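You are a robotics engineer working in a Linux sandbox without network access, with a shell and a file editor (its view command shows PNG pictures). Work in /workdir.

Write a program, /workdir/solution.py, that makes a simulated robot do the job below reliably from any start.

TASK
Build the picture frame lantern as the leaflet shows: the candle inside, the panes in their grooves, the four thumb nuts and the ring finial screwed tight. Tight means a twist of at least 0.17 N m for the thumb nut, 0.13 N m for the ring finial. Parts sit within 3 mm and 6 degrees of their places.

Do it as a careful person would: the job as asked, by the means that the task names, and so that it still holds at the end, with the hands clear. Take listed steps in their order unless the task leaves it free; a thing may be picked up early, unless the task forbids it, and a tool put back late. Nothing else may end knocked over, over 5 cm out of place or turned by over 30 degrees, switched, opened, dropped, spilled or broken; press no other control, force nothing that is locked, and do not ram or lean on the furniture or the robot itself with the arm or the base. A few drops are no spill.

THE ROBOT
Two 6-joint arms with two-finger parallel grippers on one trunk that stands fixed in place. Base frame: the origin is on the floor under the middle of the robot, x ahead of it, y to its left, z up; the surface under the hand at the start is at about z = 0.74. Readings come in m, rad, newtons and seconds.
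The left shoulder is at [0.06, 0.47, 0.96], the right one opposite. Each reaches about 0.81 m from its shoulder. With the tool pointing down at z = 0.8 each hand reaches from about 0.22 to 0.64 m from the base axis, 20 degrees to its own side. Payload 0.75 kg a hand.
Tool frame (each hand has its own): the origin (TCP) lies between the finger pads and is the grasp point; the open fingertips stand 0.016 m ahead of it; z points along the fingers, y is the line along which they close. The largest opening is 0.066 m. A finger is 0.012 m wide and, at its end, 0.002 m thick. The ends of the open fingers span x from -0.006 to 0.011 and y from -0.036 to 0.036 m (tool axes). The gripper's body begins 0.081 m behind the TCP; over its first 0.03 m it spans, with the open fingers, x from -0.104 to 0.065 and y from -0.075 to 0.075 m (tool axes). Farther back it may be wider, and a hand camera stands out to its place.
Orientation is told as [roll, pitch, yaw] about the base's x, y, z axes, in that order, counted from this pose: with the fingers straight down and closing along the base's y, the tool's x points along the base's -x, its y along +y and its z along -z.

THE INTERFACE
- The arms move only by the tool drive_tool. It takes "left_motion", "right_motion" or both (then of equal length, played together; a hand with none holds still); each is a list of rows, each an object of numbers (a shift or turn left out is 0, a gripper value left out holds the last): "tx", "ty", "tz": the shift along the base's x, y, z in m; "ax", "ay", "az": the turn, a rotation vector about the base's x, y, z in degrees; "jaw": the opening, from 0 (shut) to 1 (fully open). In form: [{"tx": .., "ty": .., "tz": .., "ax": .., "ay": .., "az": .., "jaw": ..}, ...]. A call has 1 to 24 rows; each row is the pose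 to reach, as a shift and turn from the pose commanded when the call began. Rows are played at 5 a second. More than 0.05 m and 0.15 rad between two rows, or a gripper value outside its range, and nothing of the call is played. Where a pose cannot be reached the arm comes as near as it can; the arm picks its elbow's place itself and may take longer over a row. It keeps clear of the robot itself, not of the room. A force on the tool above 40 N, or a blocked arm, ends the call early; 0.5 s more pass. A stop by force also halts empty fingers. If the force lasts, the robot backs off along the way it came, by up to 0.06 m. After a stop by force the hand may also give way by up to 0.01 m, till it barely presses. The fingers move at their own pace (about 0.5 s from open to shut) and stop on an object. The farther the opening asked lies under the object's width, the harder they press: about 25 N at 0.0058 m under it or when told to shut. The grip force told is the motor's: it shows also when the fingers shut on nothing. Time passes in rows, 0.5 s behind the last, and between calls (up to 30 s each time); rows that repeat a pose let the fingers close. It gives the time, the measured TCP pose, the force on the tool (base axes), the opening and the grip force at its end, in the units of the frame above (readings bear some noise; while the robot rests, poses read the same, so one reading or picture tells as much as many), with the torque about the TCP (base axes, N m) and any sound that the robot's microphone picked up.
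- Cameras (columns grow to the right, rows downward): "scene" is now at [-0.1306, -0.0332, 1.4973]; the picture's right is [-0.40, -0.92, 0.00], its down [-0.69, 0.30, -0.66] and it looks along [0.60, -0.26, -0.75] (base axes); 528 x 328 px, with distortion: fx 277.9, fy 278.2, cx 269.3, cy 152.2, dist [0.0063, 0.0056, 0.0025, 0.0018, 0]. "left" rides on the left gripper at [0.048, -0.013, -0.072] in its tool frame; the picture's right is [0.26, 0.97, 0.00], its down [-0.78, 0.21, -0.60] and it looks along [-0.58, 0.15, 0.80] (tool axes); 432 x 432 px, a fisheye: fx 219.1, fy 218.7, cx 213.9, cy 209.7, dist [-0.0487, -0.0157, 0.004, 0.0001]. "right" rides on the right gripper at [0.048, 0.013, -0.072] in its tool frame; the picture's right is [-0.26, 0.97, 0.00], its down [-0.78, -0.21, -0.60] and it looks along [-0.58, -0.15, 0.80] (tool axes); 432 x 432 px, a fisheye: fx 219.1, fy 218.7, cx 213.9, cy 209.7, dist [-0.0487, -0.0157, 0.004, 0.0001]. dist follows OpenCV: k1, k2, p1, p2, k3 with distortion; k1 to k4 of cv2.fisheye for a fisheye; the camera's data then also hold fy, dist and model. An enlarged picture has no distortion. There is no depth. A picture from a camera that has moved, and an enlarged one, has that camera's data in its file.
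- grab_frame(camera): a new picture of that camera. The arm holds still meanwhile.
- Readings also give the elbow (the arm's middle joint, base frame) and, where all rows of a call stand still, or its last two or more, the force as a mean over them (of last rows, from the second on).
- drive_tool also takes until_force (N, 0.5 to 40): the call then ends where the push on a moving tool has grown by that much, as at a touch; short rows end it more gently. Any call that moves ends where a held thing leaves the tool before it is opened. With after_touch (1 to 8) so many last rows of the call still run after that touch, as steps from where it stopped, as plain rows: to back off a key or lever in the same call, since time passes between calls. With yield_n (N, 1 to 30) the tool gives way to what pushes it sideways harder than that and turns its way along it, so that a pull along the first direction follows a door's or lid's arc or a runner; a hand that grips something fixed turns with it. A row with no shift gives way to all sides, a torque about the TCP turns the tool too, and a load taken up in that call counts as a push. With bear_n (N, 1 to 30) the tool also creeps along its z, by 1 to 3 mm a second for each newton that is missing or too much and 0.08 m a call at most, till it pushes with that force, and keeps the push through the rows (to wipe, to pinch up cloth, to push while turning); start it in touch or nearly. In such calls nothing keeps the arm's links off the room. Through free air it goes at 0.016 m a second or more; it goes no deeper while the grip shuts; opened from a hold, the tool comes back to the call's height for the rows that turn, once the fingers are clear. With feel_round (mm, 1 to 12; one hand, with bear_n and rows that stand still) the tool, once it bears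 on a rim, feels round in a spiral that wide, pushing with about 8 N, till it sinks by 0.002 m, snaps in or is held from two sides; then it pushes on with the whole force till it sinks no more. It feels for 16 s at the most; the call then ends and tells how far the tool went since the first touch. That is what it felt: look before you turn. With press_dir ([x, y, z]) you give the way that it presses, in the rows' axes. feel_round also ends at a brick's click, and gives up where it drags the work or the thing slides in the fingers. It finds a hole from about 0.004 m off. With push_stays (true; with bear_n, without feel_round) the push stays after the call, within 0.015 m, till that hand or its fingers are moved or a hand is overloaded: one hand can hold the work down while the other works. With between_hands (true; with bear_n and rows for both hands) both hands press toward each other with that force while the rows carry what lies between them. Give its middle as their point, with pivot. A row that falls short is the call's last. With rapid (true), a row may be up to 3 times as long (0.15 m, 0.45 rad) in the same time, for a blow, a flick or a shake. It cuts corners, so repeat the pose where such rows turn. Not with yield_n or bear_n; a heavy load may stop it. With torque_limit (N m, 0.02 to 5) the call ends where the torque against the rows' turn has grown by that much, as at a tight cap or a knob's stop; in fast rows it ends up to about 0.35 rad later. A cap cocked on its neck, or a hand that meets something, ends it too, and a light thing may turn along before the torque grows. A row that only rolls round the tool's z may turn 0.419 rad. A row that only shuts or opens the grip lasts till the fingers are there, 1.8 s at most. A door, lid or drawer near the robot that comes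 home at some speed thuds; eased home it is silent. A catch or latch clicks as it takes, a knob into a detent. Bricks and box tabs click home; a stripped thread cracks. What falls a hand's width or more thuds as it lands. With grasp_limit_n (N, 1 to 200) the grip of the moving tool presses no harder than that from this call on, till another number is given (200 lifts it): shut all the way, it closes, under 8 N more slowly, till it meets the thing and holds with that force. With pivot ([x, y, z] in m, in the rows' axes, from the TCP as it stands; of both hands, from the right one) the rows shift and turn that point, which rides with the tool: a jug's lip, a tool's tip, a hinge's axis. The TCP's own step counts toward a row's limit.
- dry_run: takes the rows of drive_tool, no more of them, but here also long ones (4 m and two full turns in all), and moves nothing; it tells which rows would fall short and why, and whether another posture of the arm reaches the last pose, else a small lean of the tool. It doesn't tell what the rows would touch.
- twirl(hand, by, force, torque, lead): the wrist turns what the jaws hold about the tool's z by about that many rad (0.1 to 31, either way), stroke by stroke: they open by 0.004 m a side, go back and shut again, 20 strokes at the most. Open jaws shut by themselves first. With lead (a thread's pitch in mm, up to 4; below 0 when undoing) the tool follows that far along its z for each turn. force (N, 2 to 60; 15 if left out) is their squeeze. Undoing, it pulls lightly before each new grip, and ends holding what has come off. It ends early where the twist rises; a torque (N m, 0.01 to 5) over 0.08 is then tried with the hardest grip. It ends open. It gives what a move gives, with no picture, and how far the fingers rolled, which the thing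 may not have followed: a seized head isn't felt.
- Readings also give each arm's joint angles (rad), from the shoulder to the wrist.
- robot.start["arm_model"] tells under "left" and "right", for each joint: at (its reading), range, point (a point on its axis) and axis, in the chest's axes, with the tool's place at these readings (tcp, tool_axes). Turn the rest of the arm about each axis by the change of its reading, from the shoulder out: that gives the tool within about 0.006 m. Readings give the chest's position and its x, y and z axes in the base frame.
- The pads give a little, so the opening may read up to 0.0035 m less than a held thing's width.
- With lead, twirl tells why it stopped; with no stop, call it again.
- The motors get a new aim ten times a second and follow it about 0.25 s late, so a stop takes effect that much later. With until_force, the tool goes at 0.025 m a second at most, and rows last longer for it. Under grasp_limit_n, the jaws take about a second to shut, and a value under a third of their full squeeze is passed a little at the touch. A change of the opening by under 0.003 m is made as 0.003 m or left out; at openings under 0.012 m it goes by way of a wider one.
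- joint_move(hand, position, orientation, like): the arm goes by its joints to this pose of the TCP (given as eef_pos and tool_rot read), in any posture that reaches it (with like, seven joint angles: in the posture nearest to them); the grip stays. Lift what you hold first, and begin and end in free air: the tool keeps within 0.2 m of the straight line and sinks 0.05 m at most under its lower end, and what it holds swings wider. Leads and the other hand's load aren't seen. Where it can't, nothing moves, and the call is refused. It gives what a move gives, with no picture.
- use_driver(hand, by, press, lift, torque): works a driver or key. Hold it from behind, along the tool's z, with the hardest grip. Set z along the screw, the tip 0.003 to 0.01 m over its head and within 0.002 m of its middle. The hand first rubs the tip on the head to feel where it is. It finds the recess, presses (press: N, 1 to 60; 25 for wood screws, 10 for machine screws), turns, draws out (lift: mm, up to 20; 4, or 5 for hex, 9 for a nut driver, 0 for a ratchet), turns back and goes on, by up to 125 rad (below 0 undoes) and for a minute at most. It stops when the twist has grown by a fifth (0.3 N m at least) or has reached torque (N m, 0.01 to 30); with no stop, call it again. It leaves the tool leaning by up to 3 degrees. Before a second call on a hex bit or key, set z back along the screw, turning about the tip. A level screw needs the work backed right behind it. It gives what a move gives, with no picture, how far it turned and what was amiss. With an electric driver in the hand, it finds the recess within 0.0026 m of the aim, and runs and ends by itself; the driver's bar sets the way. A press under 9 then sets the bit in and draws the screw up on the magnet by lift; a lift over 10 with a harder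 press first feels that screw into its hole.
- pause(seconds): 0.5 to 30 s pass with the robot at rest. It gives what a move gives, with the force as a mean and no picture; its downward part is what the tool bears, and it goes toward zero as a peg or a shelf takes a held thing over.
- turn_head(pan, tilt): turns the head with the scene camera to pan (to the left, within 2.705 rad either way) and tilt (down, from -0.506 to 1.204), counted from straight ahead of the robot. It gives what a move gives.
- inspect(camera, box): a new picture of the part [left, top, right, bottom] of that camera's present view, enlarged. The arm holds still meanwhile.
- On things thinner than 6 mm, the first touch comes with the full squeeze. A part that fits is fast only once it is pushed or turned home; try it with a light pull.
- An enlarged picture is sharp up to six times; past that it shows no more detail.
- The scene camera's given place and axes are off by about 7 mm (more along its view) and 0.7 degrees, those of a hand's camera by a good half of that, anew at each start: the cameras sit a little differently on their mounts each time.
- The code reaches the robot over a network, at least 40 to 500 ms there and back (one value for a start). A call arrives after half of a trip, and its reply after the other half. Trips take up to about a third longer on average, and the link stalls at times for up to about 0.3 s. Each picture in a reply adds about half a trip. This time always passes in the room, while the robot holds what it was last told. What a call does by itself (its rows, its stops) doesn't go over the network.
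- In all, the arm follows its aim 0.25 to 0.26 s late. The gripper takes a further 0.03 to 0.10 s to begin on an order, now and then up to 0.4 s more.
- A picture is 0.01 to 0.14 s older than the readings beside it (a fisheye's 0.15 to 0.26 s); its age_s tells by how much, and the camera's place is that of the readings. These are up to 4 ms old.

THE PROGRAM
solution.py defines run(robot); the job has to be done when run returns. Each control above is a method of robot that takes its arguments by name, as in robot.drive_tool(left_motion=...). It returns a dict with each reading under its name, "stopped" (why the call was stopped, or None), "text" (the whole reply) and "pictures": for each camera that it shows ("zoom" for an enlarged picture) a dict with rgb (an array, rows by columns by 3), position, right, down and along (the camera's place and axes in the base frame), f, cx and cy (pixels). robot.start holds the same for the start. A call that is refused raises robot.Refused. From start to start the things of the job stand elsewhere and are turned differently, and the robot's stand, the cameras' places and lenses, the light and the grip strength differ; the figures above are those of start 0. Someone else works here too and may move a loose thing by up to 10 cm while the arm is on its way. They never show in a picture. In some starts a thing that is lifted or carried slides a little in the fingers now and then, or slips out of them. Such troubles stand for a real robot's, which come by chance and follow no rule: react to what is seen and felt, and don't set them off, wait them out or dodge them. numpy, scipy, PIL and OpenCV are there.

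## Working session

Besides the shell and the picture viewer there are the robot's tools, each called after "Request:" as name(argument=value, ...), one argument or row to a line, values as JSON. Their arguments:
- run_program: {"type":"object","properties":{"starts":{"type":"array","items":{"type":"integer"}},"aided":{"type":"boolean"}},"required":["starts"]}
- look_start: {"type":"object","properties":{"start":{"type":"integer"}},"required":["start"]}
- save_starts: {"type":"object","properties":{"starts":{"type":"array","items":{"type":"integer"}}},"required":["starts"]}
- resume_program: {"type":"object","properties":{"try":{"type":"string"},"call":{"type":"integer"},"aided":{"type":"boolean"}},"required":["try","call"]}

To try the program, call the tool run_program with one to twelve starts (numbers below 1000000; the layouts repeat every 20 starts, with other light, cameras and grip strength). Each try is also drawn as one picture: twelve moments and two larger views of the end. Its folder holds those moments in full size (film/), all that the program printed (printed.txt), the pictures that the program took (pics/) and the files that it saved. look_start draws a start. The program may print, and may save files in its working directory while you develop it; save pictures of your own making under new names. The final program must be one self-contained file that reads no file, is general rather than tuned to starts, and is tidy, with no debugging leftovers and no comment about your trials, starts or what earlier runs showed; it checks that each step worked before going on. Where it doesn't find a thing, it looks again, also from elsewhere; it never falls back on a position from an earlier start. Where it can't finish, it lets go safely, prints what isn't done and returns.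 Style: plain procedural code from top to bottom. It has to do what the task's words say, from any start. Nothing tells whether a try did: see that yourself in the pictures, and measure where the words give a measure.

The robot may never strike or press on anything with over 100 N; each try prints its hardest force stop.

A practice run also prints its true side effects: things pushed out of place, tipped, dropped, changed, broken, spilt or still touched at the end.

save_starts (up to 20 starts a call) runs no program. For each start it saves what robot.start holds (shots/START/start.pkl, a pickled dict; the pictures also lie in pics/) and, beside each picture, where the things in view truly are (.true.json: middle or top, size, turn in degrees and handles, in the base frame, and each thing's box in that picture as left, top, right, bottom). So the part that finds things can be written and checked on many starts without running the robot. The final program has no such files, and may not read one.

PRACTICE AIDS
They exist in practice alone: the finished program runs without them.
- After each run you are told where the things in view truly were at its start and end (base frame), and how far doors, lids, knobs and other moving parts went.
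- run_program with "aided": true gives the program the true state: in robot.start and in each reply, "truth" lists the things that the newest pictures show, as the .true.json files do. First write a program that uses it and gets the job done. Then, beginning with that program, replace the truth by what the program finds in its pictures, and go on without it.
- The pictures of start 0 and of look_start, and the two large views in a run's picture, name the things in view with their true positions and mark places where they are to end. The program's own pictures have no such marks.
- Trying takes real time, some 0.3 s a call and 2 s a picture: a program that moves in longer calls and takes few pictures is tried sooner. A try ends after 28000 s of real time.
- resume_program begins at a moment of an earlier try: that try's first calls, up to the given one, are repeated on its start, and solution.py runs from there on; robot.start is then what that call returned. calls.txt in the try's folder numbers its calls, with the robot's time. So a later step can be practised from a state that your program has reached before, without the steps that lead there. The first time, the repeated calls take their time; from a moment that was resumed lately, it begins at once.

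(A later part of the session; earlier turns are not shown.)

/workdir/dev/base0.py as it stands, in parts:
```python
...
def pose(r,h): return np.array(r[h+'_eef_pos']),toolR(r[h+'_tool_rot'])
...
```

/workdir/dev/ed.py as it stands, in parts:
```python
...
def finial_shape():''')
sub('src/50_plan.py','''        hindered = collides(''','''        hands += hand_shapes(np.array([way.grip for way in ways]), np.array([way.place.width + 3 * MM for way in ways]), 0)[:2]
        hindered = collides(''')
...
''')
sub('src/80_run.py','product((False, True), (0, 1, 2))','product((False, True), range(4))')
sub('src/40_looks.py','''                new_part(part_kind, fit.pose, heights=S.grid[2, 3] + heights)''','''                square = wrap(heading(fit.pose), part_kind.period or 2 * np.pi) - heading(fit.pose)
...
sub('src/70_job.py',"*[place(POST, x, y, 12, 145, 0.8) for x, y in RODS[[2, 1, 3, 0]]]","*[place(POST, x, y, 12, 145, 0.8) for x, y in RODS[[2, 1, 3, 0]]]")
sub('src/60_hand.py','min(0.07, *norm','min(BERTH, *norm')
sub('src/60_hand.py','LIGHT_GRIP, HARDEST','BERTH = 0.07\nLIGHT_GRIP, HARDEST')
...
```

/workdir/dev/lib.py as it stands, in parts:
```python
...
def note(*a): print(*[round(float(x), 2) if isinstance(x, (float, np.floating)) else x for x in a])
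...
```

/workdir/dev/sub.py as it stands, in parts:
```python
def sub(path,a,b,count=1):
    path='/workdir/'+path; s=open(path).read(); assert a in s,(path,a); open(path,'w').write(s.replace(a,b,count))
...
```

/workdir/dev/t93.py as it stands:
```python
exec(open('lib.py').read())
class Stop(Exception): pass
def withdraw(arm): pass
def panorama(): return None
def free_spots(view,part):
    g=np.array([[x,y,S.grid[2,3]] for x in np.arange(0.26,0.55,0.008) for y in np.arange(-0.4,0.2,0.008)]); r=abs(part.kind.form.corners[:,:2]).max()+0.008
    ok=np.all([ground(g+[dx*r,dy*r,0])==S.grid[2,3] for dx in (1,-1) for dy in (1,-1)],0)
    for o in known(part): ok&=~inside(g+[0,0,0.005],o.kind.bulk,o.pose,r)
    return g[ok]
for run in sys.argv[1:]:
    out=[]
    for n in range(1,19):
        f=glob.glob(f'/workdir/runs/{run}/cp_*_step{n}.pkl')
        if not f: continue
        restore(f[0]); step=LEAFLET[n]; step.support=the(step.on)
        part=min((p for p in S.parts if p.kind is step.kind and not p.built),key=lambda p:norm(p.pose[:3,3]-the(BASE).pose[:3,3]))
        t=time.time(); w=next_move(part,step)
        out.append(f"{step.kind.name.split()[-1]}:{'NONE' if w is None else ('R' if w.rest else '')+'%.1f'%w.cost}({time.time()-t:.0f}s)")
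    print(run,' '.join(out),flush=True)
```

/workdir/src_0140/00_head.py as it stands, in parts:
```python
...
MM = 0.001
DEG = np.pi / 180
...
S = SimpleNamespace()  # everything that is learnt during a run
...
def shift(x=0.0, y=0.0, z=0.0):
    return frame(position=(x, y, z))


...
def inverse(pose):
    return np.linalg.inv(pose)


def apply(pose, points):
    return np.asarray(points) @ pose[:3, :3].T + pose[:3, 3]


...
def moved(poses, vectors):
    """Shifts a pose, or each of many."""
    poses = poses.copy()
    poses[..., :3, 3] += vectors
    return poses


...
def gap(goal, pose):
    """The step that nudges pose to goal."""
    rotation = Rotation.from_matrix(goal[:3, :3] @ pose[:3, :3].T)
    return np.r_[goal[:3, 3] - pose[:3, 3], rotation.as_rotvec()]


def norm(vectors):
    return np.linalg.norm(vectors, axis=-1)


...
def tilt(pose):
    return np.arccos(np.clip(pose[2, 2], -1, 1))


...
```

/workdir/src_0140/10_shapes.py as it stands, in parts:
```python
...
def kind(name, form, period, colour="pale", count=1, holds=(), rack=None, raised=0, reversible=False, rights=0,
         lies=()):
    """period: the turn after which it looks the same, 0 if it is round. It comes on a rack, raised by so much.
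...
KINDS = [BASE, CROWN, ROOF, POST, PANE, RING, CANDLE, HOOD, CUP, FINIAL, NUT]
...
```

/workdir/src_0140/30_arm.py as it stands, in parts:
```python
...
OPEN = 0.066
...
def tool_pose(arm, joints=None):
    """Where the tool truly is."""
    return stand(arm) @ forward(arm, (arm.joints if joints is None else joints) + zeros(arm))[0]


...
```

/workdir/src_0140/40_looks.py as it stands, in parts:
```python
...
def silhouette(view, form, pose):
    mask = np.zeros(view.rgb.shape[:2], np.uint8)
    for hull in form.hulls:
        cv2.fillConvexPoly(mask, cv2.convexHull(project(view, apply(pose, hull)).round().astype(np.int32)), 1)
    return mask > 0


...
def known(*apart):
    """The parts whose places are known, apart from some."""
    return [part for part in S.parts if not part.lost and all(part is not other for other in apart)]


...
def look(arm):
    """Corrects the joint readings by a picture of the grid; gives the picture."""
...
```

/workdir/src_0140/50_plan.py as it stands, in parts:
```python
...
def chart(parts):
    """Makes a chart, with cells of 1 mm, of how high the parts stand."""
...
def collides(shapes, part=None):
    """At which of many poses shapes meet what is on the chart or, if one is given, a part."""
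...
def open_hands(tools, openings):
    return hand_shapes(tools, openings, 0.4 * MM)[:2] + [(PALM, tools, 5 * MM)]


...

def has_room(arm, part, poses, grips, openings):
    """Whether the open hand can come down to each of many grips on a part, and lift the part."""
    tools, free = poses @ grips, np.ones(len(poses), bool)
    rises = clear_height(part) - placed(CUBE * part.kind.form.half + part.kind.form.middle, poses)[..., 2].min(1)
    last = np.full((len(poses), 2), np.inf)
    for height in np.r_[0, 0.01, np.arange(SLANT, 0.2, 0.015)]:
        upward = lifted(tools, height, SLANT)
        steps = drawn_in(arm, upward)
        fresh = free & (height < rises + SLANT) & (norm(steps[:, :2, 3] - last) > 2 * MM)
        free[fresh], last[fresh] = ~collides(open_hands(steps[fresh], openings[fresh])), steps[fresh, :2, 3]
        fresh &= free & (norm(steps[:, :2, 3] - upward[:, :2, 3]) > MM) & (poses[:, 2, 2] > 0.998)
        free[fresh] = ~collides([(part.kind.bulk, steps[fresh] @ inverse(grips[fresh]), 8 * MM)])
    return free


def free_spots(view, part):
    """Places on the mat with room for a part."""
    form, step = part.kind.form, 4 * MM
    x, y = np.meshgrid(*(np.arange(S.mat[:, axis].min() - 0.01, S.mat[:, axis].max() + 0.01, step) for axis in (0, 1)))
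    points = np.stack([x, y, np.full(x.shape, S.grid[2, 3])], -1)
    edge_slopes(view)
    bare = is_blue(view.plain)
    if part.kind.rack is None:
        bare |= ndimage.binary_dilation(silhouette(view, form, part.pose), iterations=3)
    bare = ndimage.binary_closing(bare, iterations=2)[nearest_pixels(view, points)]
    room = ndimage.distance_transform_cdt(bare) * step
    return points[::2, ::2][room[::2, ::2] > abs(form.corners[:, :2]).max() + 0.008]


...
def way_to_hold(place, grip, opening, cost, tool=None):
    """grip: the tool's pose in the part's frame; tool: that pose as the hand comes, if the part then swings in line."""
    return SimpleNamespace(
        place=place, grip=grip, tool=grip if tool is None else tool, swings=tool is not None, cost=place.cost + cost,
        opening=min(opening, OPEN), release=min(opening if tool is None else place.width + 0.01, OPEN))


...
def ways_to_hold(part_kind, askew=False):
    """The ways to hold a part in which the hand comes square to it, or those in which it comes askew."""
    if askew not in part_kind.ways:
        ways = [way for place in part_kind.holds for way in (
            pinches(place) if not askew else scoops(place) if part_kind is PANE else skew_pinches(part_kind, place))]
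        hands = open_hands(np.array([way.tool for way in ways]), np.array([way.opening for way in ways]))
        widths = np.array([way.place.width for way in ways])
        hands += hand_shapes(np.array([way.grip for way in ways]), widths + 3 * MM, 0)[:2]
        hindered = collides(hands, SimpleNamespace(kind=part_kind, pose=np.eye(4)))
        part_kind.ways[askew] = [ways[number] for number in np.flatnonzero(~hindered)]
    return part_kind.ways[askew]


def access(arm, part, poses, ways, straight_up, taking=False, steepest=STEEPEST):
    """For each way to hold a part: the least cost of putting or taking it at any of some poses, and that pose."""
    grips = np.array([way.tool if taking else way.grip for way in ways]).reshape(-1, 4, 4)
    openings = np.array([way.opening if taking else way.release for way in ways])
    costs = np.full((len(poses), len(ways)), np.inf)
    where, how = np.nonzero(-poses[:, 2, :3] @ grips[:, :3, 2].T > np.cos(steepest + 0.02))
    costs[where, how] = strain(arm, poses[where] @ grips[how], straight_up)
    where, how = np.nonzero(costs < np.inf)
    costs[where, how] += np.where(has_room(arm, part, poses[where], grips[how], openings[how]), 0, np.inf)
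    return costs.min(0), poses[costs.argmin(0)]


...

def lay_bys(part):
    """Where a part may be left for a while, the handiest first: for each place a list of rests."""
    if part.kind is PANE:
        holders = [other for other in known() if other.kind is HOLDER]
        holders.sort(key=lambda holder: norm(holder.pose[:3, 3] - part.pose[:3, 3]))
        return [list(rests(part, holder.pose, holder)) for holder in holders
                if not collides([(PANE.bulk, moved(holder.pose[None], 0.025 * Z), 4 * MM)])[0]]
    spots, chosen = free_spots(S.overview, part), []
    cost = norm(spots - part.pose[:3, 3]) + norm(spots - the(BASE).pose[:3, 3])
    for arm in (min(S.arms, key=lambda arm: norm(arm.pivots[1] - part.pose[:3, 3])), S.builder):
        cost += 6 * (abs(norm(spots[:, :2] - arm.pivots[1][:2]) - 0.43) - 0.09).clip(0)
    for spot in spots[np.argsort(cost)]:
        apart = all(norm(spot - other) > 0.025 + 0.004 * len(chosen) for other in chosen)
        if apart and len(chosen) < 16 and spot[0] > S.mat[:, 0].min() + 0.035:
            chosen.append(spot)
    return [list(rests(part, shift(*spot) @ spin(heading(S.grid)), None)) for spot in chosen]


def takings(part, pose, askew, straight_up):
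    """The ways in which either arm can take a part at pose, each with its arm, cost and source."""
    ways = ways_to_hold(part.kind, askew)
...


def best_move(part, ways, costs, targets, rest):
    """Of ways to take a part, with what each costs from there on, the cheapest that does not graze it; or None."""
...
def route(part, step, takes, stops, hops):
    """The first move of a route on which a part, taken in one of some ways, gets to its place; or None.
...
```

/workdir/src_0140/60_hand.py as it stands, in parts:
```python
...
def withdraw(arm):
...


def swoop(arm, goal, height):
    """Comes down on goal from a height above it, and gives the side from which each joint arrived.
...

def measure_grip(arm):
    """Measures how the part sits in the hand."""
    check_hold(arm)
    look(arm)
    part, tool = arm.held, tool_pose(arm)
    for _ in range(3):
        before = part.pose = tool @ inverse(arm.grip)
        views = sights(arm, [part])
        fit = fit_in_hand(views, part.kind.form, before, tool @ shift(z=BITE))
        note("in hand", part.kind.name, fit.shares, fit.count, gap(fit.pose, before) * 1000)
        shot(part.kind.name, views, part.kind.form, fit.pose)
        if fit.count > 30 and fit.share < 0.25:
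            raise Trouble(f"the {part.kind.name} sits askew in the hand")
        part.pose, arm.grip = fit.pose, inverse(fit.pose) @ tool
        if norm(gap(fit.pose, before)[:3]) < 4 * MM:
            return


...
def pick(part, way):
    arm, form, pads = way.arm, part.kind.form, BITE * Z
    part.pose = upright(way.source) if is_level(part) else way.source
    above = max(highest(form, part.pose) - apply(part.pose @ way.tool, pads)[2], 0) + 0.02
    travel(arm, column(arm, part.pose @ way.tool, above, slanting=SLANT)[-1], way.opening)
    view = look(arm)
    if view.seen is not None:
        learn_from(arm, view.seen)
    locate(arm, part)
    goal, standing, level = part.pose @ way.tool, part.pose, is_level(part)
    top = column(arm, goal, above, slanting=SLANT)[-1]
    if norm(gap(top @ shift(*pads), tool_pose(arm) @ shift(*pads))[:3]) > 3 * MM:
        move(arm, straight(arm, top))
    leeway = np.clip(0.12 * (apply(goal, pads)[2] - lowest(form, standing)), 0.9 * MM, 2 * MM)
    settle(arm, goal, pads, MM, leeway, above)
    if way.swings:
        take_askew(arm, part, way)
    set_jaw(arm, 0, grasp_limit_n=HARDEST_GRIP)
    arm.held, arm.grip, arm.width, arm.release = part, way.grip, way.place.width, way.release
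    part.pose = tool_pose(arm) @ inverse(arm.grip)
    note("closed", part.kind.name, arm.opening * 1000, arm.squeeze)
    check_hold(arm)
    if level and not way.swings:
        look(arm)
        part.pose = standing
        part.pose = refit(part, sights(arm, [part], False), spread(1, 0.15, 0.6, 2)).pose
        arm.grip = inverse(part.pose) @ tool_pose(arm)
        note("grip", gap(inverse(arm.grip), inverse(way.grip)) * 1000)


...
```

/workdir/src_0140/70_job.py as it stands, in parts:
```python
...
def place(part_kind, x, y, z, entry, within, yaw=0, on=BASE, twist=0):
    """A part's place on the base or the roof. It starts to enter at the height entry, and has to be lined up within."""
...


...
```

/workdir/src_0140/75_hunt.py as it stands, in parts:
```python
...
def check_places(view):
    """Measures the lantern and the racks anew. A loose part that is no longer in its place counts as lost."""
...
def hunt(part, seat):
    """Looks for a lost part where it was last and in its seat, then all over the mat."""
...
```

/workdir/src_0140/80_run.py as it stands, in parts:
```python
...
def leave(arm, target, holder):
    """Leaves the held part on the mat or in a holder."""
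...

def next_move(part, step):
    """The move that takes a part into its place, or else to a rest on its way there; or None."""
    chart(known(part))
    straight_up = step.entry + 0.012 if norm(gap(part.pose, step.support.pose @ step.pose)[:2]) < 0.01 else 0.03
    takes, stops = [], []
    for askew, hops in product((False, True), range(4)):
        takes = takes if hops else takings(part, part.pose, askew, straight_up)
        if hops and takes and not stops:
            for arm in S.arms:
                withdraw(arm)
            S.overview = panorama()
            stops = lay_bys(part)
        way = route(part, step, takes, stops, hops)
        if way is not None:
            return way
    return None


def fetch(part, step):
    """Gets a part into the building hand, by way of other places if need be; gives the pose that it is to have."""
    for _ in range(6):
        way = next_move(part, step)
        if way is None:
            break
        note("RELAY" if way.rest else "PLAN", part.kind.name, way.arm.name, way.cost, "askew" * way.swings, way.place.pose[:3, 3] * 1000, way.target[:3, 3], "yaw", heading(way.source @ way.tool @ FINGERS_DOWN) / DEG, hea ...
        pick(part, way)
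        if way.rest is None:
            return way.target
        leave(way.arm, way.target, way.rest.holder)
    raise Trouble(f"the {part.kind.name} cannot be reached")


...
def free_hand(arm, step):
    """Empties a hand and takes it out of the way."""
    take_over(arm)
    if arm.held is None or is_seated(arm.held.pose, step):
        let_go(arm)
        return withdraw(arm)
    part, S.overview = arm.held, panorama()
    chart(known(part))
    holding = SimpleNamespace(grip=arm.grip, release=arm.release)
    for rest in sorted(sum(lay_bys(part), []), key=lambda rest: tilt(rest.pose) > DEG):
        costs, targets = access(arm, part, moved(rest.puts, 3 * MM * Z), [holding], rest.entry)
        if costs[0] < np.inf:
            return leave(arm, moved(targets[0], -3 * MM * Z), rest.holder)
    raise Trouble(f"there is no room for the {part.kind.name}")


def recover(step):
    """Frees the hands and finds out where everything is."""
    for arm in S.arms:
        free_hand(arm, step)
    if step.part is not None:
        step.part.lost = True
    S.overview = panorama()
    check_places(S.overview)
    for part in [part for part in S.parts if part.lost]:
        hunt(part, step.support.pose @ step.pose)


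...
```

View /tmp/mont.png

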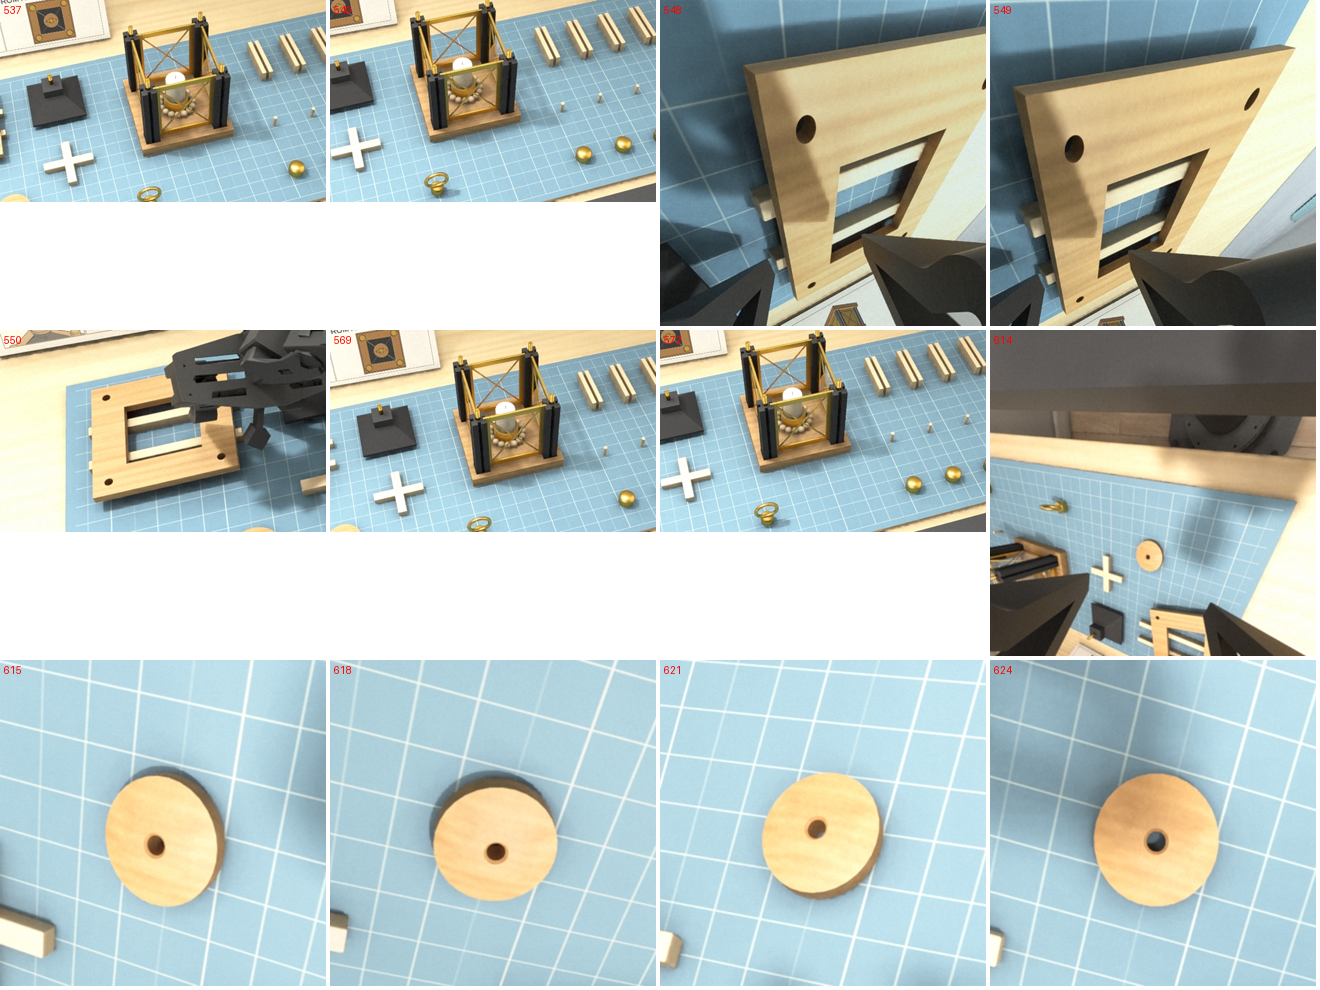

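```bash
cd /workdir/dev; python3 - <<'EOF'
from sub import *
# closing sweep
sub('src/50_plan.py','''def has_room(arm, part, poses, grips, openings):
    """Whether the open hand can come down to each of many grips on a part, and lift the part."""
    tools, free = poses @ grips, np.ones(len(poses), bool)
''','''def has_room(arm, part, poses, grips, openings, widths):
    """Whether the open hand can come down to each of many grips on a part, close on the part and lift it."""
    tools = poses @ grips
    free = ~collides(open_hands(tools, widths)[:2] + open_hands(tools, (widths + openings) / 2)[:2])
''')
sub('src/50_plan.py','''    openings = np.array([way.opening if taking else way.release for way in ways])
    costs =''','''    openings = np.array([way.opening if taking else way.release for way in ways])
    widths = np.array([way.width for way in ways])
    costs =''')
sub('src/50_plan.py','''    costs[where, how] += np.where(has_room(arm, part, poses[where], grips[how], openings[how]), 0, np.inf)
''','''    costs[where, how] += np.where(has_room(arm, part, poses[where], grips[how], openings[how], widths[how]), 0, np.inf)
''')
sub('src/50_plan.py','''        opening=min(opening, OPEN), release=min(opening if tool is None else place.width + 0.01, OPEN))''',
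'''        width=place.width, opening=min(opening, OPEN),
        release=min(opening if tool is None else place.width + 0.01, OPEN))''')
sub('src/50_plan.py','widths = np.array([way.place.width for way in ways])\n        hands +=','widths = np.array([way.width for way in ways])\n        hands +=')
sub('src/60_hand.py','part, way.grip, way.place.width, way.release','part, way.grip, way.width, way.release')
sub('src/80_run.py','holding = SimpleNamespace(grip=arm.grip, release=arm.release)','holding = SimpleNamespace(grip=arm.grip, width=arm.width, release=arm.release)')
# centre between the jaws
sub('src/60_hand.py','''        look(arm)
        part.pose = standing
''','''        look(arm)
        across = tool_pose(arm)[:3, 1] * [1, 1, 0]  # the closing fingers may have pushed the part this way
        part.pose = moved(standing, across * (gap(tool_pose(arm) @ inverse(way.grip), standing)[:3] @ across))
''')
sub('src/80_run.py','''        measure_grip(arm)
        swoop(arm, shift(z=-2 * MM)''','''        with suppress(Trouble):
            measure_grip(arm)
        swoop(arm, shift(z=-2 * MM)''')
# making room
sub('src/50_plan.py','''def free_spots(view, part):
    """Places on the mat with room for a part."""''','''def free_spots(view, part, *gone):
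    """Places on the mat with room for a part, once some others are gone."""''')
sub('src/50_plan.py','''    if part.kind.rack is None:
        bare |= ndimage.binary_dilation(silhouette(view, form, part.pose), iterations=3)
''','''    for other in (part, *gone):
        if other.kind.rack is None:
            bare |= ndimage.binary_dilation(silhouette(view, other.kind.form, other.pose), iterations=3)
''')
sub('src/50_plan.py','def lay_bys(part):','def lay_bys(part, *gone):')
sub('src/50_plan.py','free_spots(S.overview, part), []','free_spots(S.overview, part, *gone), []')
s=open('/workdir/src/80_run.py').read()
a=s.index('def next_move(part, step):'); b=s.index('        if way is None:\n            break')
s=s[:a]+'''def overlook():
    """Takes a picture of the whole mat, with the hands out of the way."""
    for arm in S.arms:
        withdraw(arm)
    S.overview = panorama()


def take_stock(step):
    """Finds out where everything is."""
    overlook()
    check_places(S.overview)
    for part in [part for part in S.parts if part.lost]:
        hunt(part, step.support.pose @ step.pose)


def next_move(part, step, askew, *gone):
    """The move that takes a part into its place, or else to a rest on its way there, once others are gone; or None."""
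    chart(known(part, *gone))
    straight_up = step.entry + 0.012 if norm(gap(part.pose, step.support.pose @ step.pose)[:2]) < 0.01 else 0.03
    takes = takings(part, part.pose, askew, straight_up)
    way = route(part, step, takes, [], 0)
    if way is not None or not takes:
        return way
    if not gone:
        overlook()
    stops = lay_bys(part, *gone)
    return next(filter(None, (route(part, step, takes, stops, hops) for hops in (1, 2, 3))), None)


def move_aside(part, spots, berth):
    """Puts a part down somewhere farther than berth from some spots; tells whether it could."""
    chart(known(part))
    takes = takings(part, part.pose, False, 0.03)
    for rest, arm in product(sum(lay_bys(part), []), S.arms):
        ways = [way for way in takes if way.arm is arm]
        if ways and tilt(rest.pose) < DEG and norm(spots - rest.pose[:3, 3]).min() > berth:
            way = best_move(part, ways, *access(arm, part, rest.puts, ways, rest.entry), rest)
            if way is not None:
                note("ASIDE", part.kind.name, arm.name, way.cost, way.target[:3, 3] * 1000)
                pick(part, way)
                leave(arm, way.target, rest.holder)
                return True
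    return False


def make_room(part, step):
    """Moves the loose part aside that keeps a part from being fetched, if there is one."""
    loose = [other for other in known(part) if other.kind in KINDS and not other.built]
    for other in sorted(loose, key=lambda other: norm(other.pose[:3, 3] - part.pose[:3, 3]))[:4]:
        way = next_move(part, step, False, other)
        if way is not None:
            spots = np.array([apply(pose, part.kind.form.middle) for pose in (part.pose, way.target)])
            if move_aside(other, spots, part.kind.form.radius + other.kind.form.radius + 0.025):
                return


def fetch(part, step):
    """Gets a part into the building hand, by way of other places if need be; gives the pose that it is to have."""
    for _ in range(6):
        way = next_move(part, step, False)
        if way is None:
            take_stock(step)
            make_room(part, step)
            way = next_move(part, step, False) or next_move(part, step, True)
'''+s[b:]
s=s.replace('''        step.part.lost = True
    S.overview = panorama()
    check_places(S.overview)
    for part in [part for part in S.parts if part.lost]:
        hunt(part, step.support.pose @ step.pose)
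''','''        step.part.lost = True
    take_stock(step)
''')
open('/workdir/src/80_run.py','w').write(s)
EOF
sed -n 25,100p ../src/80_run.py | head -5; sed -i 's/next_move(part,step)/next_move(part,step,False)/; s/def free_spots(view,part):/def free_spots(view,part,*gone):/; s/known(part): ok/known(part,*gone): ok/' t93.py; (python3 t93.py 052_start93 052_start94 & python3 t93.py 052_start96 052_start100; wait); cat e2.py
```

```text
    withdraw(arm)


def overlook():
    """Takes a picture of the whole mat, with the hands out of the way."""
052_start93 ring:1.1(1s) candle:R0.0(9s) post:2.6(0s) post:0.0(0s) post:0.0(0s) post:0.0(0s) pane:1.5(0s) pane:0.8(0s) pane:0.1(0s) pane:0.5(0s) plate:R5.9(2s) nut:1.8(0s) nut:0.0(0s) nut:0.0(0s) nut:0.0(0s) roof:7.8(0s) hood:0.0(1s) finial:0.5(1s)
052_start96 ring:1.1(1s) candle:R0.3(9s) post:2.3(1s) post:0.0(0s) post:0.0(0s) post:0.1(0s) pane:1.5(0s) pane:0.5(0s) pane:0.1(0s) pane:0.6(0s) plate:R2.3(2s) nut:1.4(0s) nut:0.0(0s) nut:0.0(0s) nut:0.0(0s) roof:8.2(0s) hood:0.0(1s) finial:R7.5(2s)
052_start100 ring:1.1(0s) candle:R0.6(7s) post:2.3(0s) post:0.0(0s) post:0.0(0s) post:0.1(0s) pane:1.5(0s) pane:0.5(0s) pane:0.1(0s) pane:0.5(0s) plate:R4.7(1s) nut:1.5(0s) nut:0.0(0s) nut:0.0(0s) nut:0.0(0s) roof:7.9(0s) hood:0.0(0s) finial:0.5(0s)
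052_start94 ring:1.2(0s) candle:R1.0(8s) post:2.4(0s) post:0.0(0s) post:0.0(0s) post:0.0(0s) pane:1.5(0s) pane:0.6(0s) pane:0.1(0s) pane:0.5(0s) plate:R3.5(1s) nut:1.6(0s) nut:0.0(0s) nut:0.0(0s) nut:0.0(0s) roof:8.6(0s) hood:0.0(0s) finial:R4.9(1s)


def ortho(p):
    l, _, r = np.linalg.svd(p[:3, :3]); return frame(l @ r, p[:3, 3])
def run(robot):
    restore('/workdir/runs/046_start85/cp_0303_hunt.pkl'); S.robot = robot
    S.balance = {k: np.ones(3, np.float32) for k in ('scene', 'left', 'right')}
    for p in S.parts: p.pose = ortho(p.pose)
    for step in LEAFLET: step.support, step.twists = the(step.on), [0, 0]
    step = LEAFLET[5]
    for attempt in range(4):
        try:
            recover(step); install(step); print('done'); break
        except Trouble as e: note('TROUBLE', e); print(e)
```

```bash
cd /workdir; ls; wc -l src/*; cat dev/t93.py; cat dev/build.sh; cat dev/final.py
```

```text
dev
pics
runs
shots
solution.py
src
src_0010
src_0140
src_1125
src_1950
src_old_0031
src_old_0500
start0
   111 src/00_head.py
   216 src/10_shapes.py
   241 src/20_vision.py
   231 src/30_arm.py
   374 src/40_looks.py
   328 src/50_plan.py
   291 src/60_hand.py
   241 src/70_job.py
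   196 src/75_hunt.py
   233 src/80_run.py
  2462 total
exec(open('lib.py').read())
class Stop(Exception): pass
def withdraw(arm): pass
def panorama(): return None
def free_spots(view,part,*gone):
    g=np.array([[x,y,S.grid[2,3]] for x in np.arange(0.26,0.55,0.008) for y in np.arange(-0.4,0.2,0.008)]); r=abs(part.kind.form.corners[:,:2]).max()+0.008
    ok=np.all([ground(g+[dx*r,dy*r,0])==S.grid[2,3] for dx in (1,-1) for dy in (1,-1)],0)
    for o in known(part,*gone): ok&=~inside(g+[0,0,0.005],o.kind.bulk,o.pose,r)
    return g[ok]
for run in sys.argv[1:]:
    out=[]
    for n in range(1,19):
        f=glob.glob(f'/workdir/runs/{run}/cp_*_step{n}.pkl')
        if not f: continue
        restore(f[0]); step=LEAFLET[n]; step.support=the(step.on)
        part=min((p for p in S.parts if p.kind is step.kind and not p.built),key=lambda p:norm(p.pose[:3,3]-the(BASE).pose[:3,3]))
        t=time.time(); w=next_move(part,step,False)
        out.append(f"{step.kind.name.split()[-1]}:{'NONE' if w is None else ('R' if w.rest else '')+'%.1f'%w.cost}({time.time()-t:.0f}s)")
    print(run,' '.join(out),flush=True)
#!/bin/bash
# usage: build.sh [experiment file]
cd /workdir
cat src/*.py > solution.py
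if [ -n "$1" ]; then cat dev/devtools.py "$1" >> solution.py; fi
python3 -c "import ast;ast.parse(open('/workdir/solution.py').read())"
python3 dev/undefined.py
"""src without the logging lines -> solution.py"""
import glob,re,ast,sys
text=''.join(open(f).read() for f in sorted(glob.glob('/workdir/src/*.py')))
lines=[l for l in text.split('\n') if not re.match(r'\s+(note|shot|checkpoint|_sag|keep_views)\(',l)]
text=re.sub(r'\n{4,}','\n\n\n','\n'.join(lines)); ast.parse(text)
open(sys.argv[1] if len(sys.argv)>1 else '/workdir/solution.py','w').write(text)
for n,l in enumerate(text.split('\n'),1):
    if len(l)>120: print(n,len(l),l.strip()[:200])
print(len(text.split('\n')),'lines')
```

```bash
cd /workdir; cat src/50_plan*
```

```text
# ---------------------------------------------------------------- room for the hands

STRETCH = 0.594  # the farthest that the wrist is taken from the shoulder
STEEPEST = 56 * DEG  # the most that a hand leans
TRUNK = 0.188  # how far ahead of the robot's middle the hands stay, clear of its body
GRIPPER_BODY = np.r_[oblong(169, 64, -81, (-19.5, 0)), oblong(54, 150, -111), oblong(60, 60, -200)] * MM
MAT = 6 * MM  # the mat's thickness
SLANT = 0.02  # how far an open hand comes in the plane of its pads


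def lowest(form, pose):
    return apply(pose, form.corners)[:, 2].min()


def highest(form, pose):
    return apply(pose, form.corners)[:, 2].max()


def clear_height(held):
    return 0.03 + max((highest(part.kind.form, part.pose) for part in known(held)), default=TABLE + 0.15)


def inside(points, form, pose, margin):
    local = apply(inverse(pose), points)
    near = (abs(local - form.middle) < form.half + margin).all(-1)
    near[near] = np.any([(local[near] @ planes[:, :3].T + planes[:, 3] < margin).all(1) for planes in form.solids], 0)
    return near


def ground(points):
    """The height of the mat or the table under the points."""
    local, corners = apply(inverse(S.grid), points)[..., :2], apply(inverse(S.grid), S.mat)[:, :2]
    return S.grid[2, 3] - MAT * ((local < corners.min(0) - 2 * MM) | (local > corners.max(0) + 2 * MM)).any(-1)


def chart(parts):
    """Makes a chart, with cells of 1 mm, of how high the parts stand."""
    low, high = S.mat.min(0) - 0.15, S.mat.max(0) + 0.15
    cells = np.stack(np.meshgrid(np.arange(low[0], high[0], MM), np.arange(low[1], high[1], MM), 0, indexing="ij"), -1)
    heights = ground(cells[:, :, 0])
    for part in parts:
        for hull, planes in zip(part.kind.bulk.hulls, part.kind.bulk.solids):
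            planes, index = planes @ inverse(part.pose), ((apply(part.pose, hull) - low) / MM).astype(int).clip(0)
            window = tuple(slice(index[:, axis].min(), index[:, axis].max() + 2) for axis in (0, 1))
            outside, upward = cells[window][:, :, 0] @ planes[:, :3].T + planes[:, 3], planes[:, 2] > 1e-6
            top = (-outside[..., upward] / planes[upward, 2]).min(-1)
            covered = (outside + top[..., None] * planes[:, 2] < 0.3 * MM).all(-1)
            heights[window] = np.maximum(heights[window], top * covered)
    S.chart = SimpleNamespace(low=low, heights=heights.astype(np.float32), grown={})


def clearance(points, form, margin):
    """How far points of a shape are above the chart, grown by margin. The palm also shuns what is behind the mat."""
    if margin not in S.chart.grown:
        width = 2 * int(np.ceil(margin / MM)) + 1
        disc = cv2.getStructuringElement(cv2.MORPH_ELLIPSE, (width, width))
        S.chart.grown[margin] = cv2.dilate(S.chart.heights, disc) + margin
    index = [((points[..., axis] - S.chart.low[axis]) / MM + 0.5).astype(np.int32) for axis in (0, 1)]
    heights = S.chart.grown[margin].ravel()[np.ravel_multi_index(index, S.chart.heights.shape, "clip")]
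    if form is PALM:
        heights = np.maximum(heights, TABLE + (points[..., 0] - S.mat[:, 0].max() - 0.02) / 0.15)
    return points[..., 2] - heights


def collides(shapes, part=None):
    """At which of many poses shapes meet what is on the chart or, if one is given, a part."""
    free = np.arange(len(shapes[0][1]))
    for share, (form, poses, margin) in product(range(8), shapes):
        points = placed(skin(form)[share::8], poses[free])
        meets = inside(points, part.kind.bulk, part.pose, margin) if part else clearance(points, form, margin) < 0
        free = free[~meets.any(1)]
    return ~np.isin(np.arange(len(poses)), free)


def open_hands(tools, openings):
    return hand_shapes(tools, openings, 0.4 * MM)[:2] + [(PALM, tools, 5 * MM)]


def drawn_in(arm, tools):
    """Tool poses, shifted toward the shoulder where the arm could not reach them."""
    wrists = tools[..., :3, 3] - HAND * tools[..., :3, 2] - apply(stand(arm), arm.pivots[1])
    excess = (norm(wrists[..., :2]) - np.sqrt((STRETCH ** 2 - wrists[..., 2] ** 2).clip(0))).clip(0)
    return moved(tools, -excess[..., None] * unit(wrists * [1, 1, 0]))


def lifted(tools, height, slanting):
    """Tool poses raised by height, for the first slanting in the plane of the pads."""
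    slant = Z - tools[..., :3, 1] * tools[..., 2, 1:2]
    return moved(tools, (slant / slant[..., 2:] - Z) * min(height, slanting) + height * Z)


def column(arm, tool, rise, spacing=0.015, slanting=0.0):
    """The tool poses on the way up from tool."""
    heights = np.linspace(0, max(rise, 0), int(max(rise, 0) / spacing) + 2)
    return [drawn_in(arm, lifted(tool, height, slanting)) for height in heights]


def leaning(tools):
    return np.arccos(np.clip(-tools[..., 2, 2], -1, 1))


def strain(arm, tools, straight_up):
    """The cost of tool poses from which the hand has to go straight up so far; inf where that is out of reach."""
    (joints, stretch), (raised, farther) = postures(arm, tools), postures(arm, moved(tools, straight_up * Z))
    stretch, both = np.maximum(stretch, farther), np.array([joints, raised])
    within = ((both > arm.limits[:, 0] + [0, 0.1, 0, 0.35, 0, 0.35])
              & (both < arm.limits[:, 1] - [0, 0.1, 0.3, 0.35, 0.15, 0.35])).all((0, 2))
    within &= (stretch < STRETCH) & (both[..., 4].min(0) > 0.3)
    within &= (placed(GRIPPER_BODY, tools)[..., 0].min(1) > TRUNK) | (tools[:, 2, 3] > 0.9)
    yaw = abs(np.arctan2(-tools[:, 1, 0], -tools[:, 0, 0]))
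    awkward = (stretch - 0.565).clip(0) / 0.008 + 2 * (abs(joints[:, 3]) - 1).clip(0)
    return np.where(within, leaning(tools) / (10 * DEG) + 0.3 * yaw + awkward, np.inf)


def has_room(arm, part, poses, grips, openings, widths):
    """Whether the open hand can come down to each of many grips on a part, close on the part and lift it."""
    tools = poses @ grips
    free = ~collides(open_hands(tools, widths)[:2] + open_hands(tools, (widths + openings) / 2)[:2])
    rises = clear_height(part) - placed(CUBE * part.kind.form.half + part.kind.form.middle, poses)[..., 2].min(1)
    last = np.full((len(poses), 2), np.inf)
    for height in np.r_[0, 0.01, np.arange(SLANT, 0.2, 0.015)]:
        upward = lifted(tools, height, SLANT)
        steps = drawn_in(arm, upward)
        fresh = free & (height < rises + SLANT) & (norm(steps[:, :2, 3] - last) > 2 * MM)
        free[fresh], last[fresh] = ~collides(open_hands(steps[fresh], openings[fresh])), steps[fresh, :2, 3]
        fresh &= free & (norm(steps[:, :2, 3] - upward[:, :2, 3]) > MM) & (poses[:, 2, 2] > 0.998)
        free[fresh] = ~collides([(part.kind.bulk, steps[fresh] @ inverse(grips[fresh]), 8 * MM)])
    return free


def free_spots(view, part, *gone):
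    """Places on the mat with room for a part, once some others are gone."""
    form, step = part.kind.form, 4 * MM
    x, y = np.meshgrid(*(np.arange(S.mat[:, axis].min() - 0.01, S.mat[:, axis].max() + 0.01, step) for axis in (0, 1)))
    points = np.stack([x, y, np.full(x.shape, S.grid[2, 3])], -1)
    edge_slopes(view)
    bare = is_blue(view.plain)
    for other in (part, *gone):
        if other.kind.rack is None:
            bare |= ndimage.binary_dilation(silhouette(view, other.kind.form, other.pose), iterations=3)
    bare = ndimage.binary_closing(bare, iterations=2)[nearest_pixels(view, points)]
    room = ndimage.distance_transform_cdt(bare) * step
    return points[::2, ::2][room[::2, ::2] > abs(form.corners[:, :2]).max() + 0.008]


# ---------------------------------------------------------------- planning how a part gets to its place

BITE = 11 * MM  # how far ahead of the TCP the fingertips hold a thing
SPARE = 16 * MM  # how much wider than a part the fingers open


def flipped(form, pose):
    return pose @ shift(*form.middle) @ spin(np.pi, Y) @ shift(*-form.middle)


def alike(part_kind, pose):
    """The poses that cannot be told from a pose."""
    poses = [pose, flipped(part_kind.form, pose)] if part_kind.reversible and tilt(pose) > 2.5 * DEG else [pose]
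    angles = np.arange(0, 2 * np.pi - 1e-6, part_kind.period or 15 * DEG)
    return np.array([one @ spin(angle) for one in poses for angle in angles])


def way_to_hold(place, grip, opening, cost, tool=None):
    """grip: the tool's pose in the part's frame; tool: that pose as the hand comes, if the part then swings in line."""
    return SimpleNamespace(
        place=place, grip=grip, tool=grip if tool is None else tool, swings=tool is not None, cost=place.cost + cost,
        width=place.width, opening=min(opening, OPEN),
        release=min(opening if tool is None else place.width + 0.01, OPEN))


def pinches(place):
    for lean, shy, spare in product(np.arange(-place.scope, place.scope + 1e-6, 5 * DEG), (0, 3 * MM), (SPARE, 7 * MM)):
        grip = place.pose @ spin(lean, Y) @ shift(z=BITE + shy) @ FINGERS_DOWN
        yield way_to_hold(place, grip, place.width + spare, shy / MM + (SPARE - spare) / (2 * MM))


def skew_pinches(part_kind, place):
    """The hand comes askew, to keep clear of something, but no finger may pass the end of a long part."""
    leans = np.arange(-place.scope, place.scope + 1e-6, 10 * DEG)
    yaws = np.array([0, -20, 20, -40, 40] if part_kind in (POST, CANDLE) else [0]) * DEG
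    overhang = part_kind.form.half[2] - abs(place.pose[2, 3] - part_kind.form.middle[2]) - 4 * MM
    yaws = yaws[place.width / 2 * np.tan(abs(yaws)) <= max(overhang, 0)]
    for lean, roll, yaw in product(leans, np.arange(-30, 31, 10) * DEG, yaws):
        pads, skew = place.pose @ spin(lean, Y), spin(roll, X) @ spin(yaw)
        opening = place.width / skew[1, 1] + 0.014 * (np.tan(abs(roll)) + np.tan(abs(yaw))) + 6 * MM
        for shy in (0, 3 * MM) if roll or yaw else ():
            ahead = shift(z=BITE + shy) @ FINGERS_DOWN
            cost = 4 + shy / MM + abs(roll) / (5 * DEG) + abs(yaw) / (10 * DEG)
            yield way_to_hold(place, pads @ ahead, opening, cost, pads @ skew @ ahead)


def scoops(place):
    """For a pane that lies too flat to be pinched: one finger goes under its edge."""
    for lean, slope, depth in product(np.arange(-30, 31, 15) * DEG, np.arange(10, 51, 10) * DEG, (0.012, 0.007)):
        edge, ahead = place.pose @ shift(z=8 * MM) @ spin(lean, Y), shift(z=0.016 - depth) @ FINGERS_DOWN
        rise, cost = depth * np.tan(slope), 4 + (0.012 - depth) / MM + (slope + abs(lean)) / (8 * DEG)
        for side in (1, -1):
            tool = edge @ spin(side * slope, X) @ shift(y=-side * rise / 2) @ ahead
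            yield way_to_hold(place, edge @ ahead, rise + place.width / np.cos(slope) + 7 * MM, cost, tool)


def ways_to_hold(part_kind, askew=False):
    """The ways to hold a part in which the hand comes square to it, or those in which it comes askew."""
    if askew not in part_kind.ways:
        ways = [way for place in part_kind.holds for way in (
            pinches(place) if not askew else scoops(place) if part_kind is PANE else skew_pinches(part_kind, place))]
        hands = open_hands(np.array([way.tool for way in ways]), np.array([way.opening for way in ways]))
        widths = np.array([way.width for way in ways])
        hands += hand_shapes(np.array([way.grip for way in ways]), widths + 3 * MM, 0)[:2]
        hindered = collides(hands, SimpleNamespace(kind=part_kind, pose=np.eye(4)))
        part_kind.ways[askew] = [ways[number] for number in np.flatnonzero(~hindered)]
    return part_kind.ways[askew]


def access(arm, part, poses, ways, straight_up, taking=False, steepest=STEEPEST):
    """For each way to hold a part: the least cost of putting or taking it at any of some poses, and that pose."""
    grips = np.array([way.tool if taking else way.grip for way in ways]).reshape(-1, 4, 4)
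    openings = np.array([way.opening if taking else way.release for way in ways])
    widths = np.array([way.width for way in ways])
    costs = np.full((len(poses), len(ways)), np.inf)
    where, how = np.nonzero(-poses[:, 2, :3] @ grips[:, :3, 2].T > np.cos(steepest + 0.02))
    costs[where, how] = strain(arm, poses[where] @ grips[how], straight_up)
    where, how = np.nonzero(costs < np.inf)
    costs[where, how] += np.where(has_room(arm, part, poses[where], grips[how], openings[how], widths[how]), 0, np.inf)
    return costs.min(0), poses[costs.argmin(0)]


def resting(form, spot, rotation):
    """The pose of a turned shape whose middle is over a spot and whose lowest point is at its height."""
    middle = apply(rotation, form.middle)
    return shift(*spot - [*middle[:2], lowest(form, rotation)]) @ rotation


def rests(part, spot, holder):
    """How a part can be left at a spot, upright or on its side, and the poses in which the hand may let it go."""
    form, rights = part.kind.form, part.kind.rights * (tilt(part.pose) > 45 * DEG)
    tilts = [spin(side * rights, axis) for side in (1, -1) for axis in (X, Y)] if rights else []
    step = 360 if holder else 90 if part.kind is CROWN else 45
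    turns = [spin(yaw) for yaw in np.arange(0, (part.kind.period or DEG) - 1e-6, step * DEG)]
    for lying in part.kind.lies if tilt(part.pose) > 2.5 * DEG else []:
        period = 1 if tilt(lying) > 3 else 180 if part.kind.reversible else 360
        turns += [spin(yaw * DEG) @ lying for yaw in range(0, period, step)]
    for rotation in turns:
        pose = resting(form, spot[:3, 3], frame(spot[:3, :3]) @ rotation)
        poses = list(alike(part.kind, pose))
        if tilt(pose) < DEG:
            poses += [resting(form, spot[:3, 3], lean @ frame(one[:3, :3])) for one in poses for lean in tilts]
        on_mat = ground(apply(pose, form.corners)).min() == S.grid[2, 3]
        if holder or on_mat and not collides([(form, moved(pose[None], 7 * MM * Z), 6 * MM)])[0]:
            entry = 0.032 if holder else 0.022
            yield SimpleNamespace(pose=pose, puts=np.array(poses), holder=holder, entry=entry, takes=None, routes={})


def lay_bys(part, *gone):
    """Where a part may be left for a while, the handiest first: for each place a list of rests."""
    if part.kind is PANE:
        holders = [other for other in known() if other.kind is HOLDER]
        holders.sort(key=lambda holder: norm(holder.pose[:3, 3] - part.pose[:3, 3]))
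        return [list(rests(part, holder.pose, holder)) for holder in holders
                if not collides([(PANE.bulk, moved(holder.pose[None], 0.025 * Z), 4 * MM)])[0]]
    spots, chosen = free_spots(S.overview, part, *gone), []
    cost = norm(spots - part.pose[:3, 3]) + norm(spots - the(BASE).pose[:3, 3])
    for arm in (min(S.arms, key=lambda arm: norm(arm.pivots[1] - part.pose[:3, 3])), S.builder):
        cost += 6 * (abs(norm(spots[:, :2] - arm.pivots[1][:2]) - 0.43) - 0.09).clip(0)
    for spot in spots[np.argsort(cost)]:
        apart = all(norm(spot - other) > 0.025 + 0.004 * len(chosen) for other in chosen)
        if apart and len(chosen) < 16 and spot[0] > S.mat[:, 0].min() + 0.035:
            chosen.append(spot)
    return [list(rests(part, shift(*spot) @ spin(heading(S.grid)), None)) for spot in chosen]


def takings(part, pose, askew, straight_up):
    """The ways in which either arm can take a part at pose, each with its arm, cost and source."""
    ways = ways_to_hold(part.kind, askew)
    return [amended(way, cost=way.cost + cost, source=source, arm=arm) for arm in S.arms
            for way, cost, source in zip(ways, *access(arm, part, alike(part.kind, pose), ways, straight_up, True))
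            if cost < np.inf]


def best_move(part, ways, costs, targets, rest):
    """Of ways to take a part, with what each costs from there on, the cheapest that does not graze it; or None."""
    for number in np.argsort(costs + [way.cost for way in ways]):
        way = ways[number]
        if costs[number] == np.inf:
            return None
        tools = np.array(column(way.arm, way.source @ way.tool, 0.06, 5 * MM, SLANT))
        if not collides(open_hands(tools, way.opening), SimpleNamespace(kind=part.kind, pose=way.source)).any():
            return amended(way, cost=way.cost + costs[number], target=targets[number], rest=rest)
    return None


def endings(part, step, ways):
    """Of some ways to hold a part, those in which the building arm can put it in its place, each with its target."""
    ways = [way for way in ways if not step.twist or way.place is part.kind.holds[0]]
    costs, targets = access(S.builder, part, alike(part.kind, step.support.pose @ step.pose), ways, step.entry + 0.012,
                            steepest=0 if step.twist else 30 * DEG)
    return [amended(way, cost=way.cost + cost, target=target)
            for way, cost, target in zip(ways, costs, targets) if cost < np.inf]


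def route(part, step, takes, stops, hops):
    """The first move of a route on which a part, taken in one of some ways, gets to its place; or None.

    It rests hops times on the way, at one of the stops, each time nearer to upright.
    """
    if not hops:
        ways = endings(part, step, [way for way in takes if way.arm is S.builder])
        return best_move(part, ways, np.zeros(len(ways)), [way.target for way in ways], None)
    moves = []
    for arm in S.arms:
        ways, found = [way for way in takes if way.arm is arm], 0
        for stop in stops if ways else []:
            for rest in stop:
                later = [other for other in stop if tilt(other.pose) < tilt(rest.pose) - DEG]
                if rest.routes.get(hops, later or hops == 1):
                    costs, targets = access(arm, part, rest.puts, ways, rest.entry)
                    if costs.min() < np.inf and hops not in rest.routes:
                        rest.takes = rest.takes or takings(part, rest.pose, False, 0.03)
                        rest.routes[hops] = route(part, step, rest.takes, [later], hops - 1)
                if rest.routes.get(hops):
                    costs += rest.routes[hops].cost + 3 * (abs(targets[:, 2, 2] - rest.pose[2, 2]) > 1e-3) + found
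                    moves += filter(None, [best_move(part, ways, costs, targets, rest)])
            found += any(move.arm is arm for move in moves)
            if found == (3 if hops == 1 else 1):
                break
    return min(moves, key=lambda move: move.cost, default=None)
```

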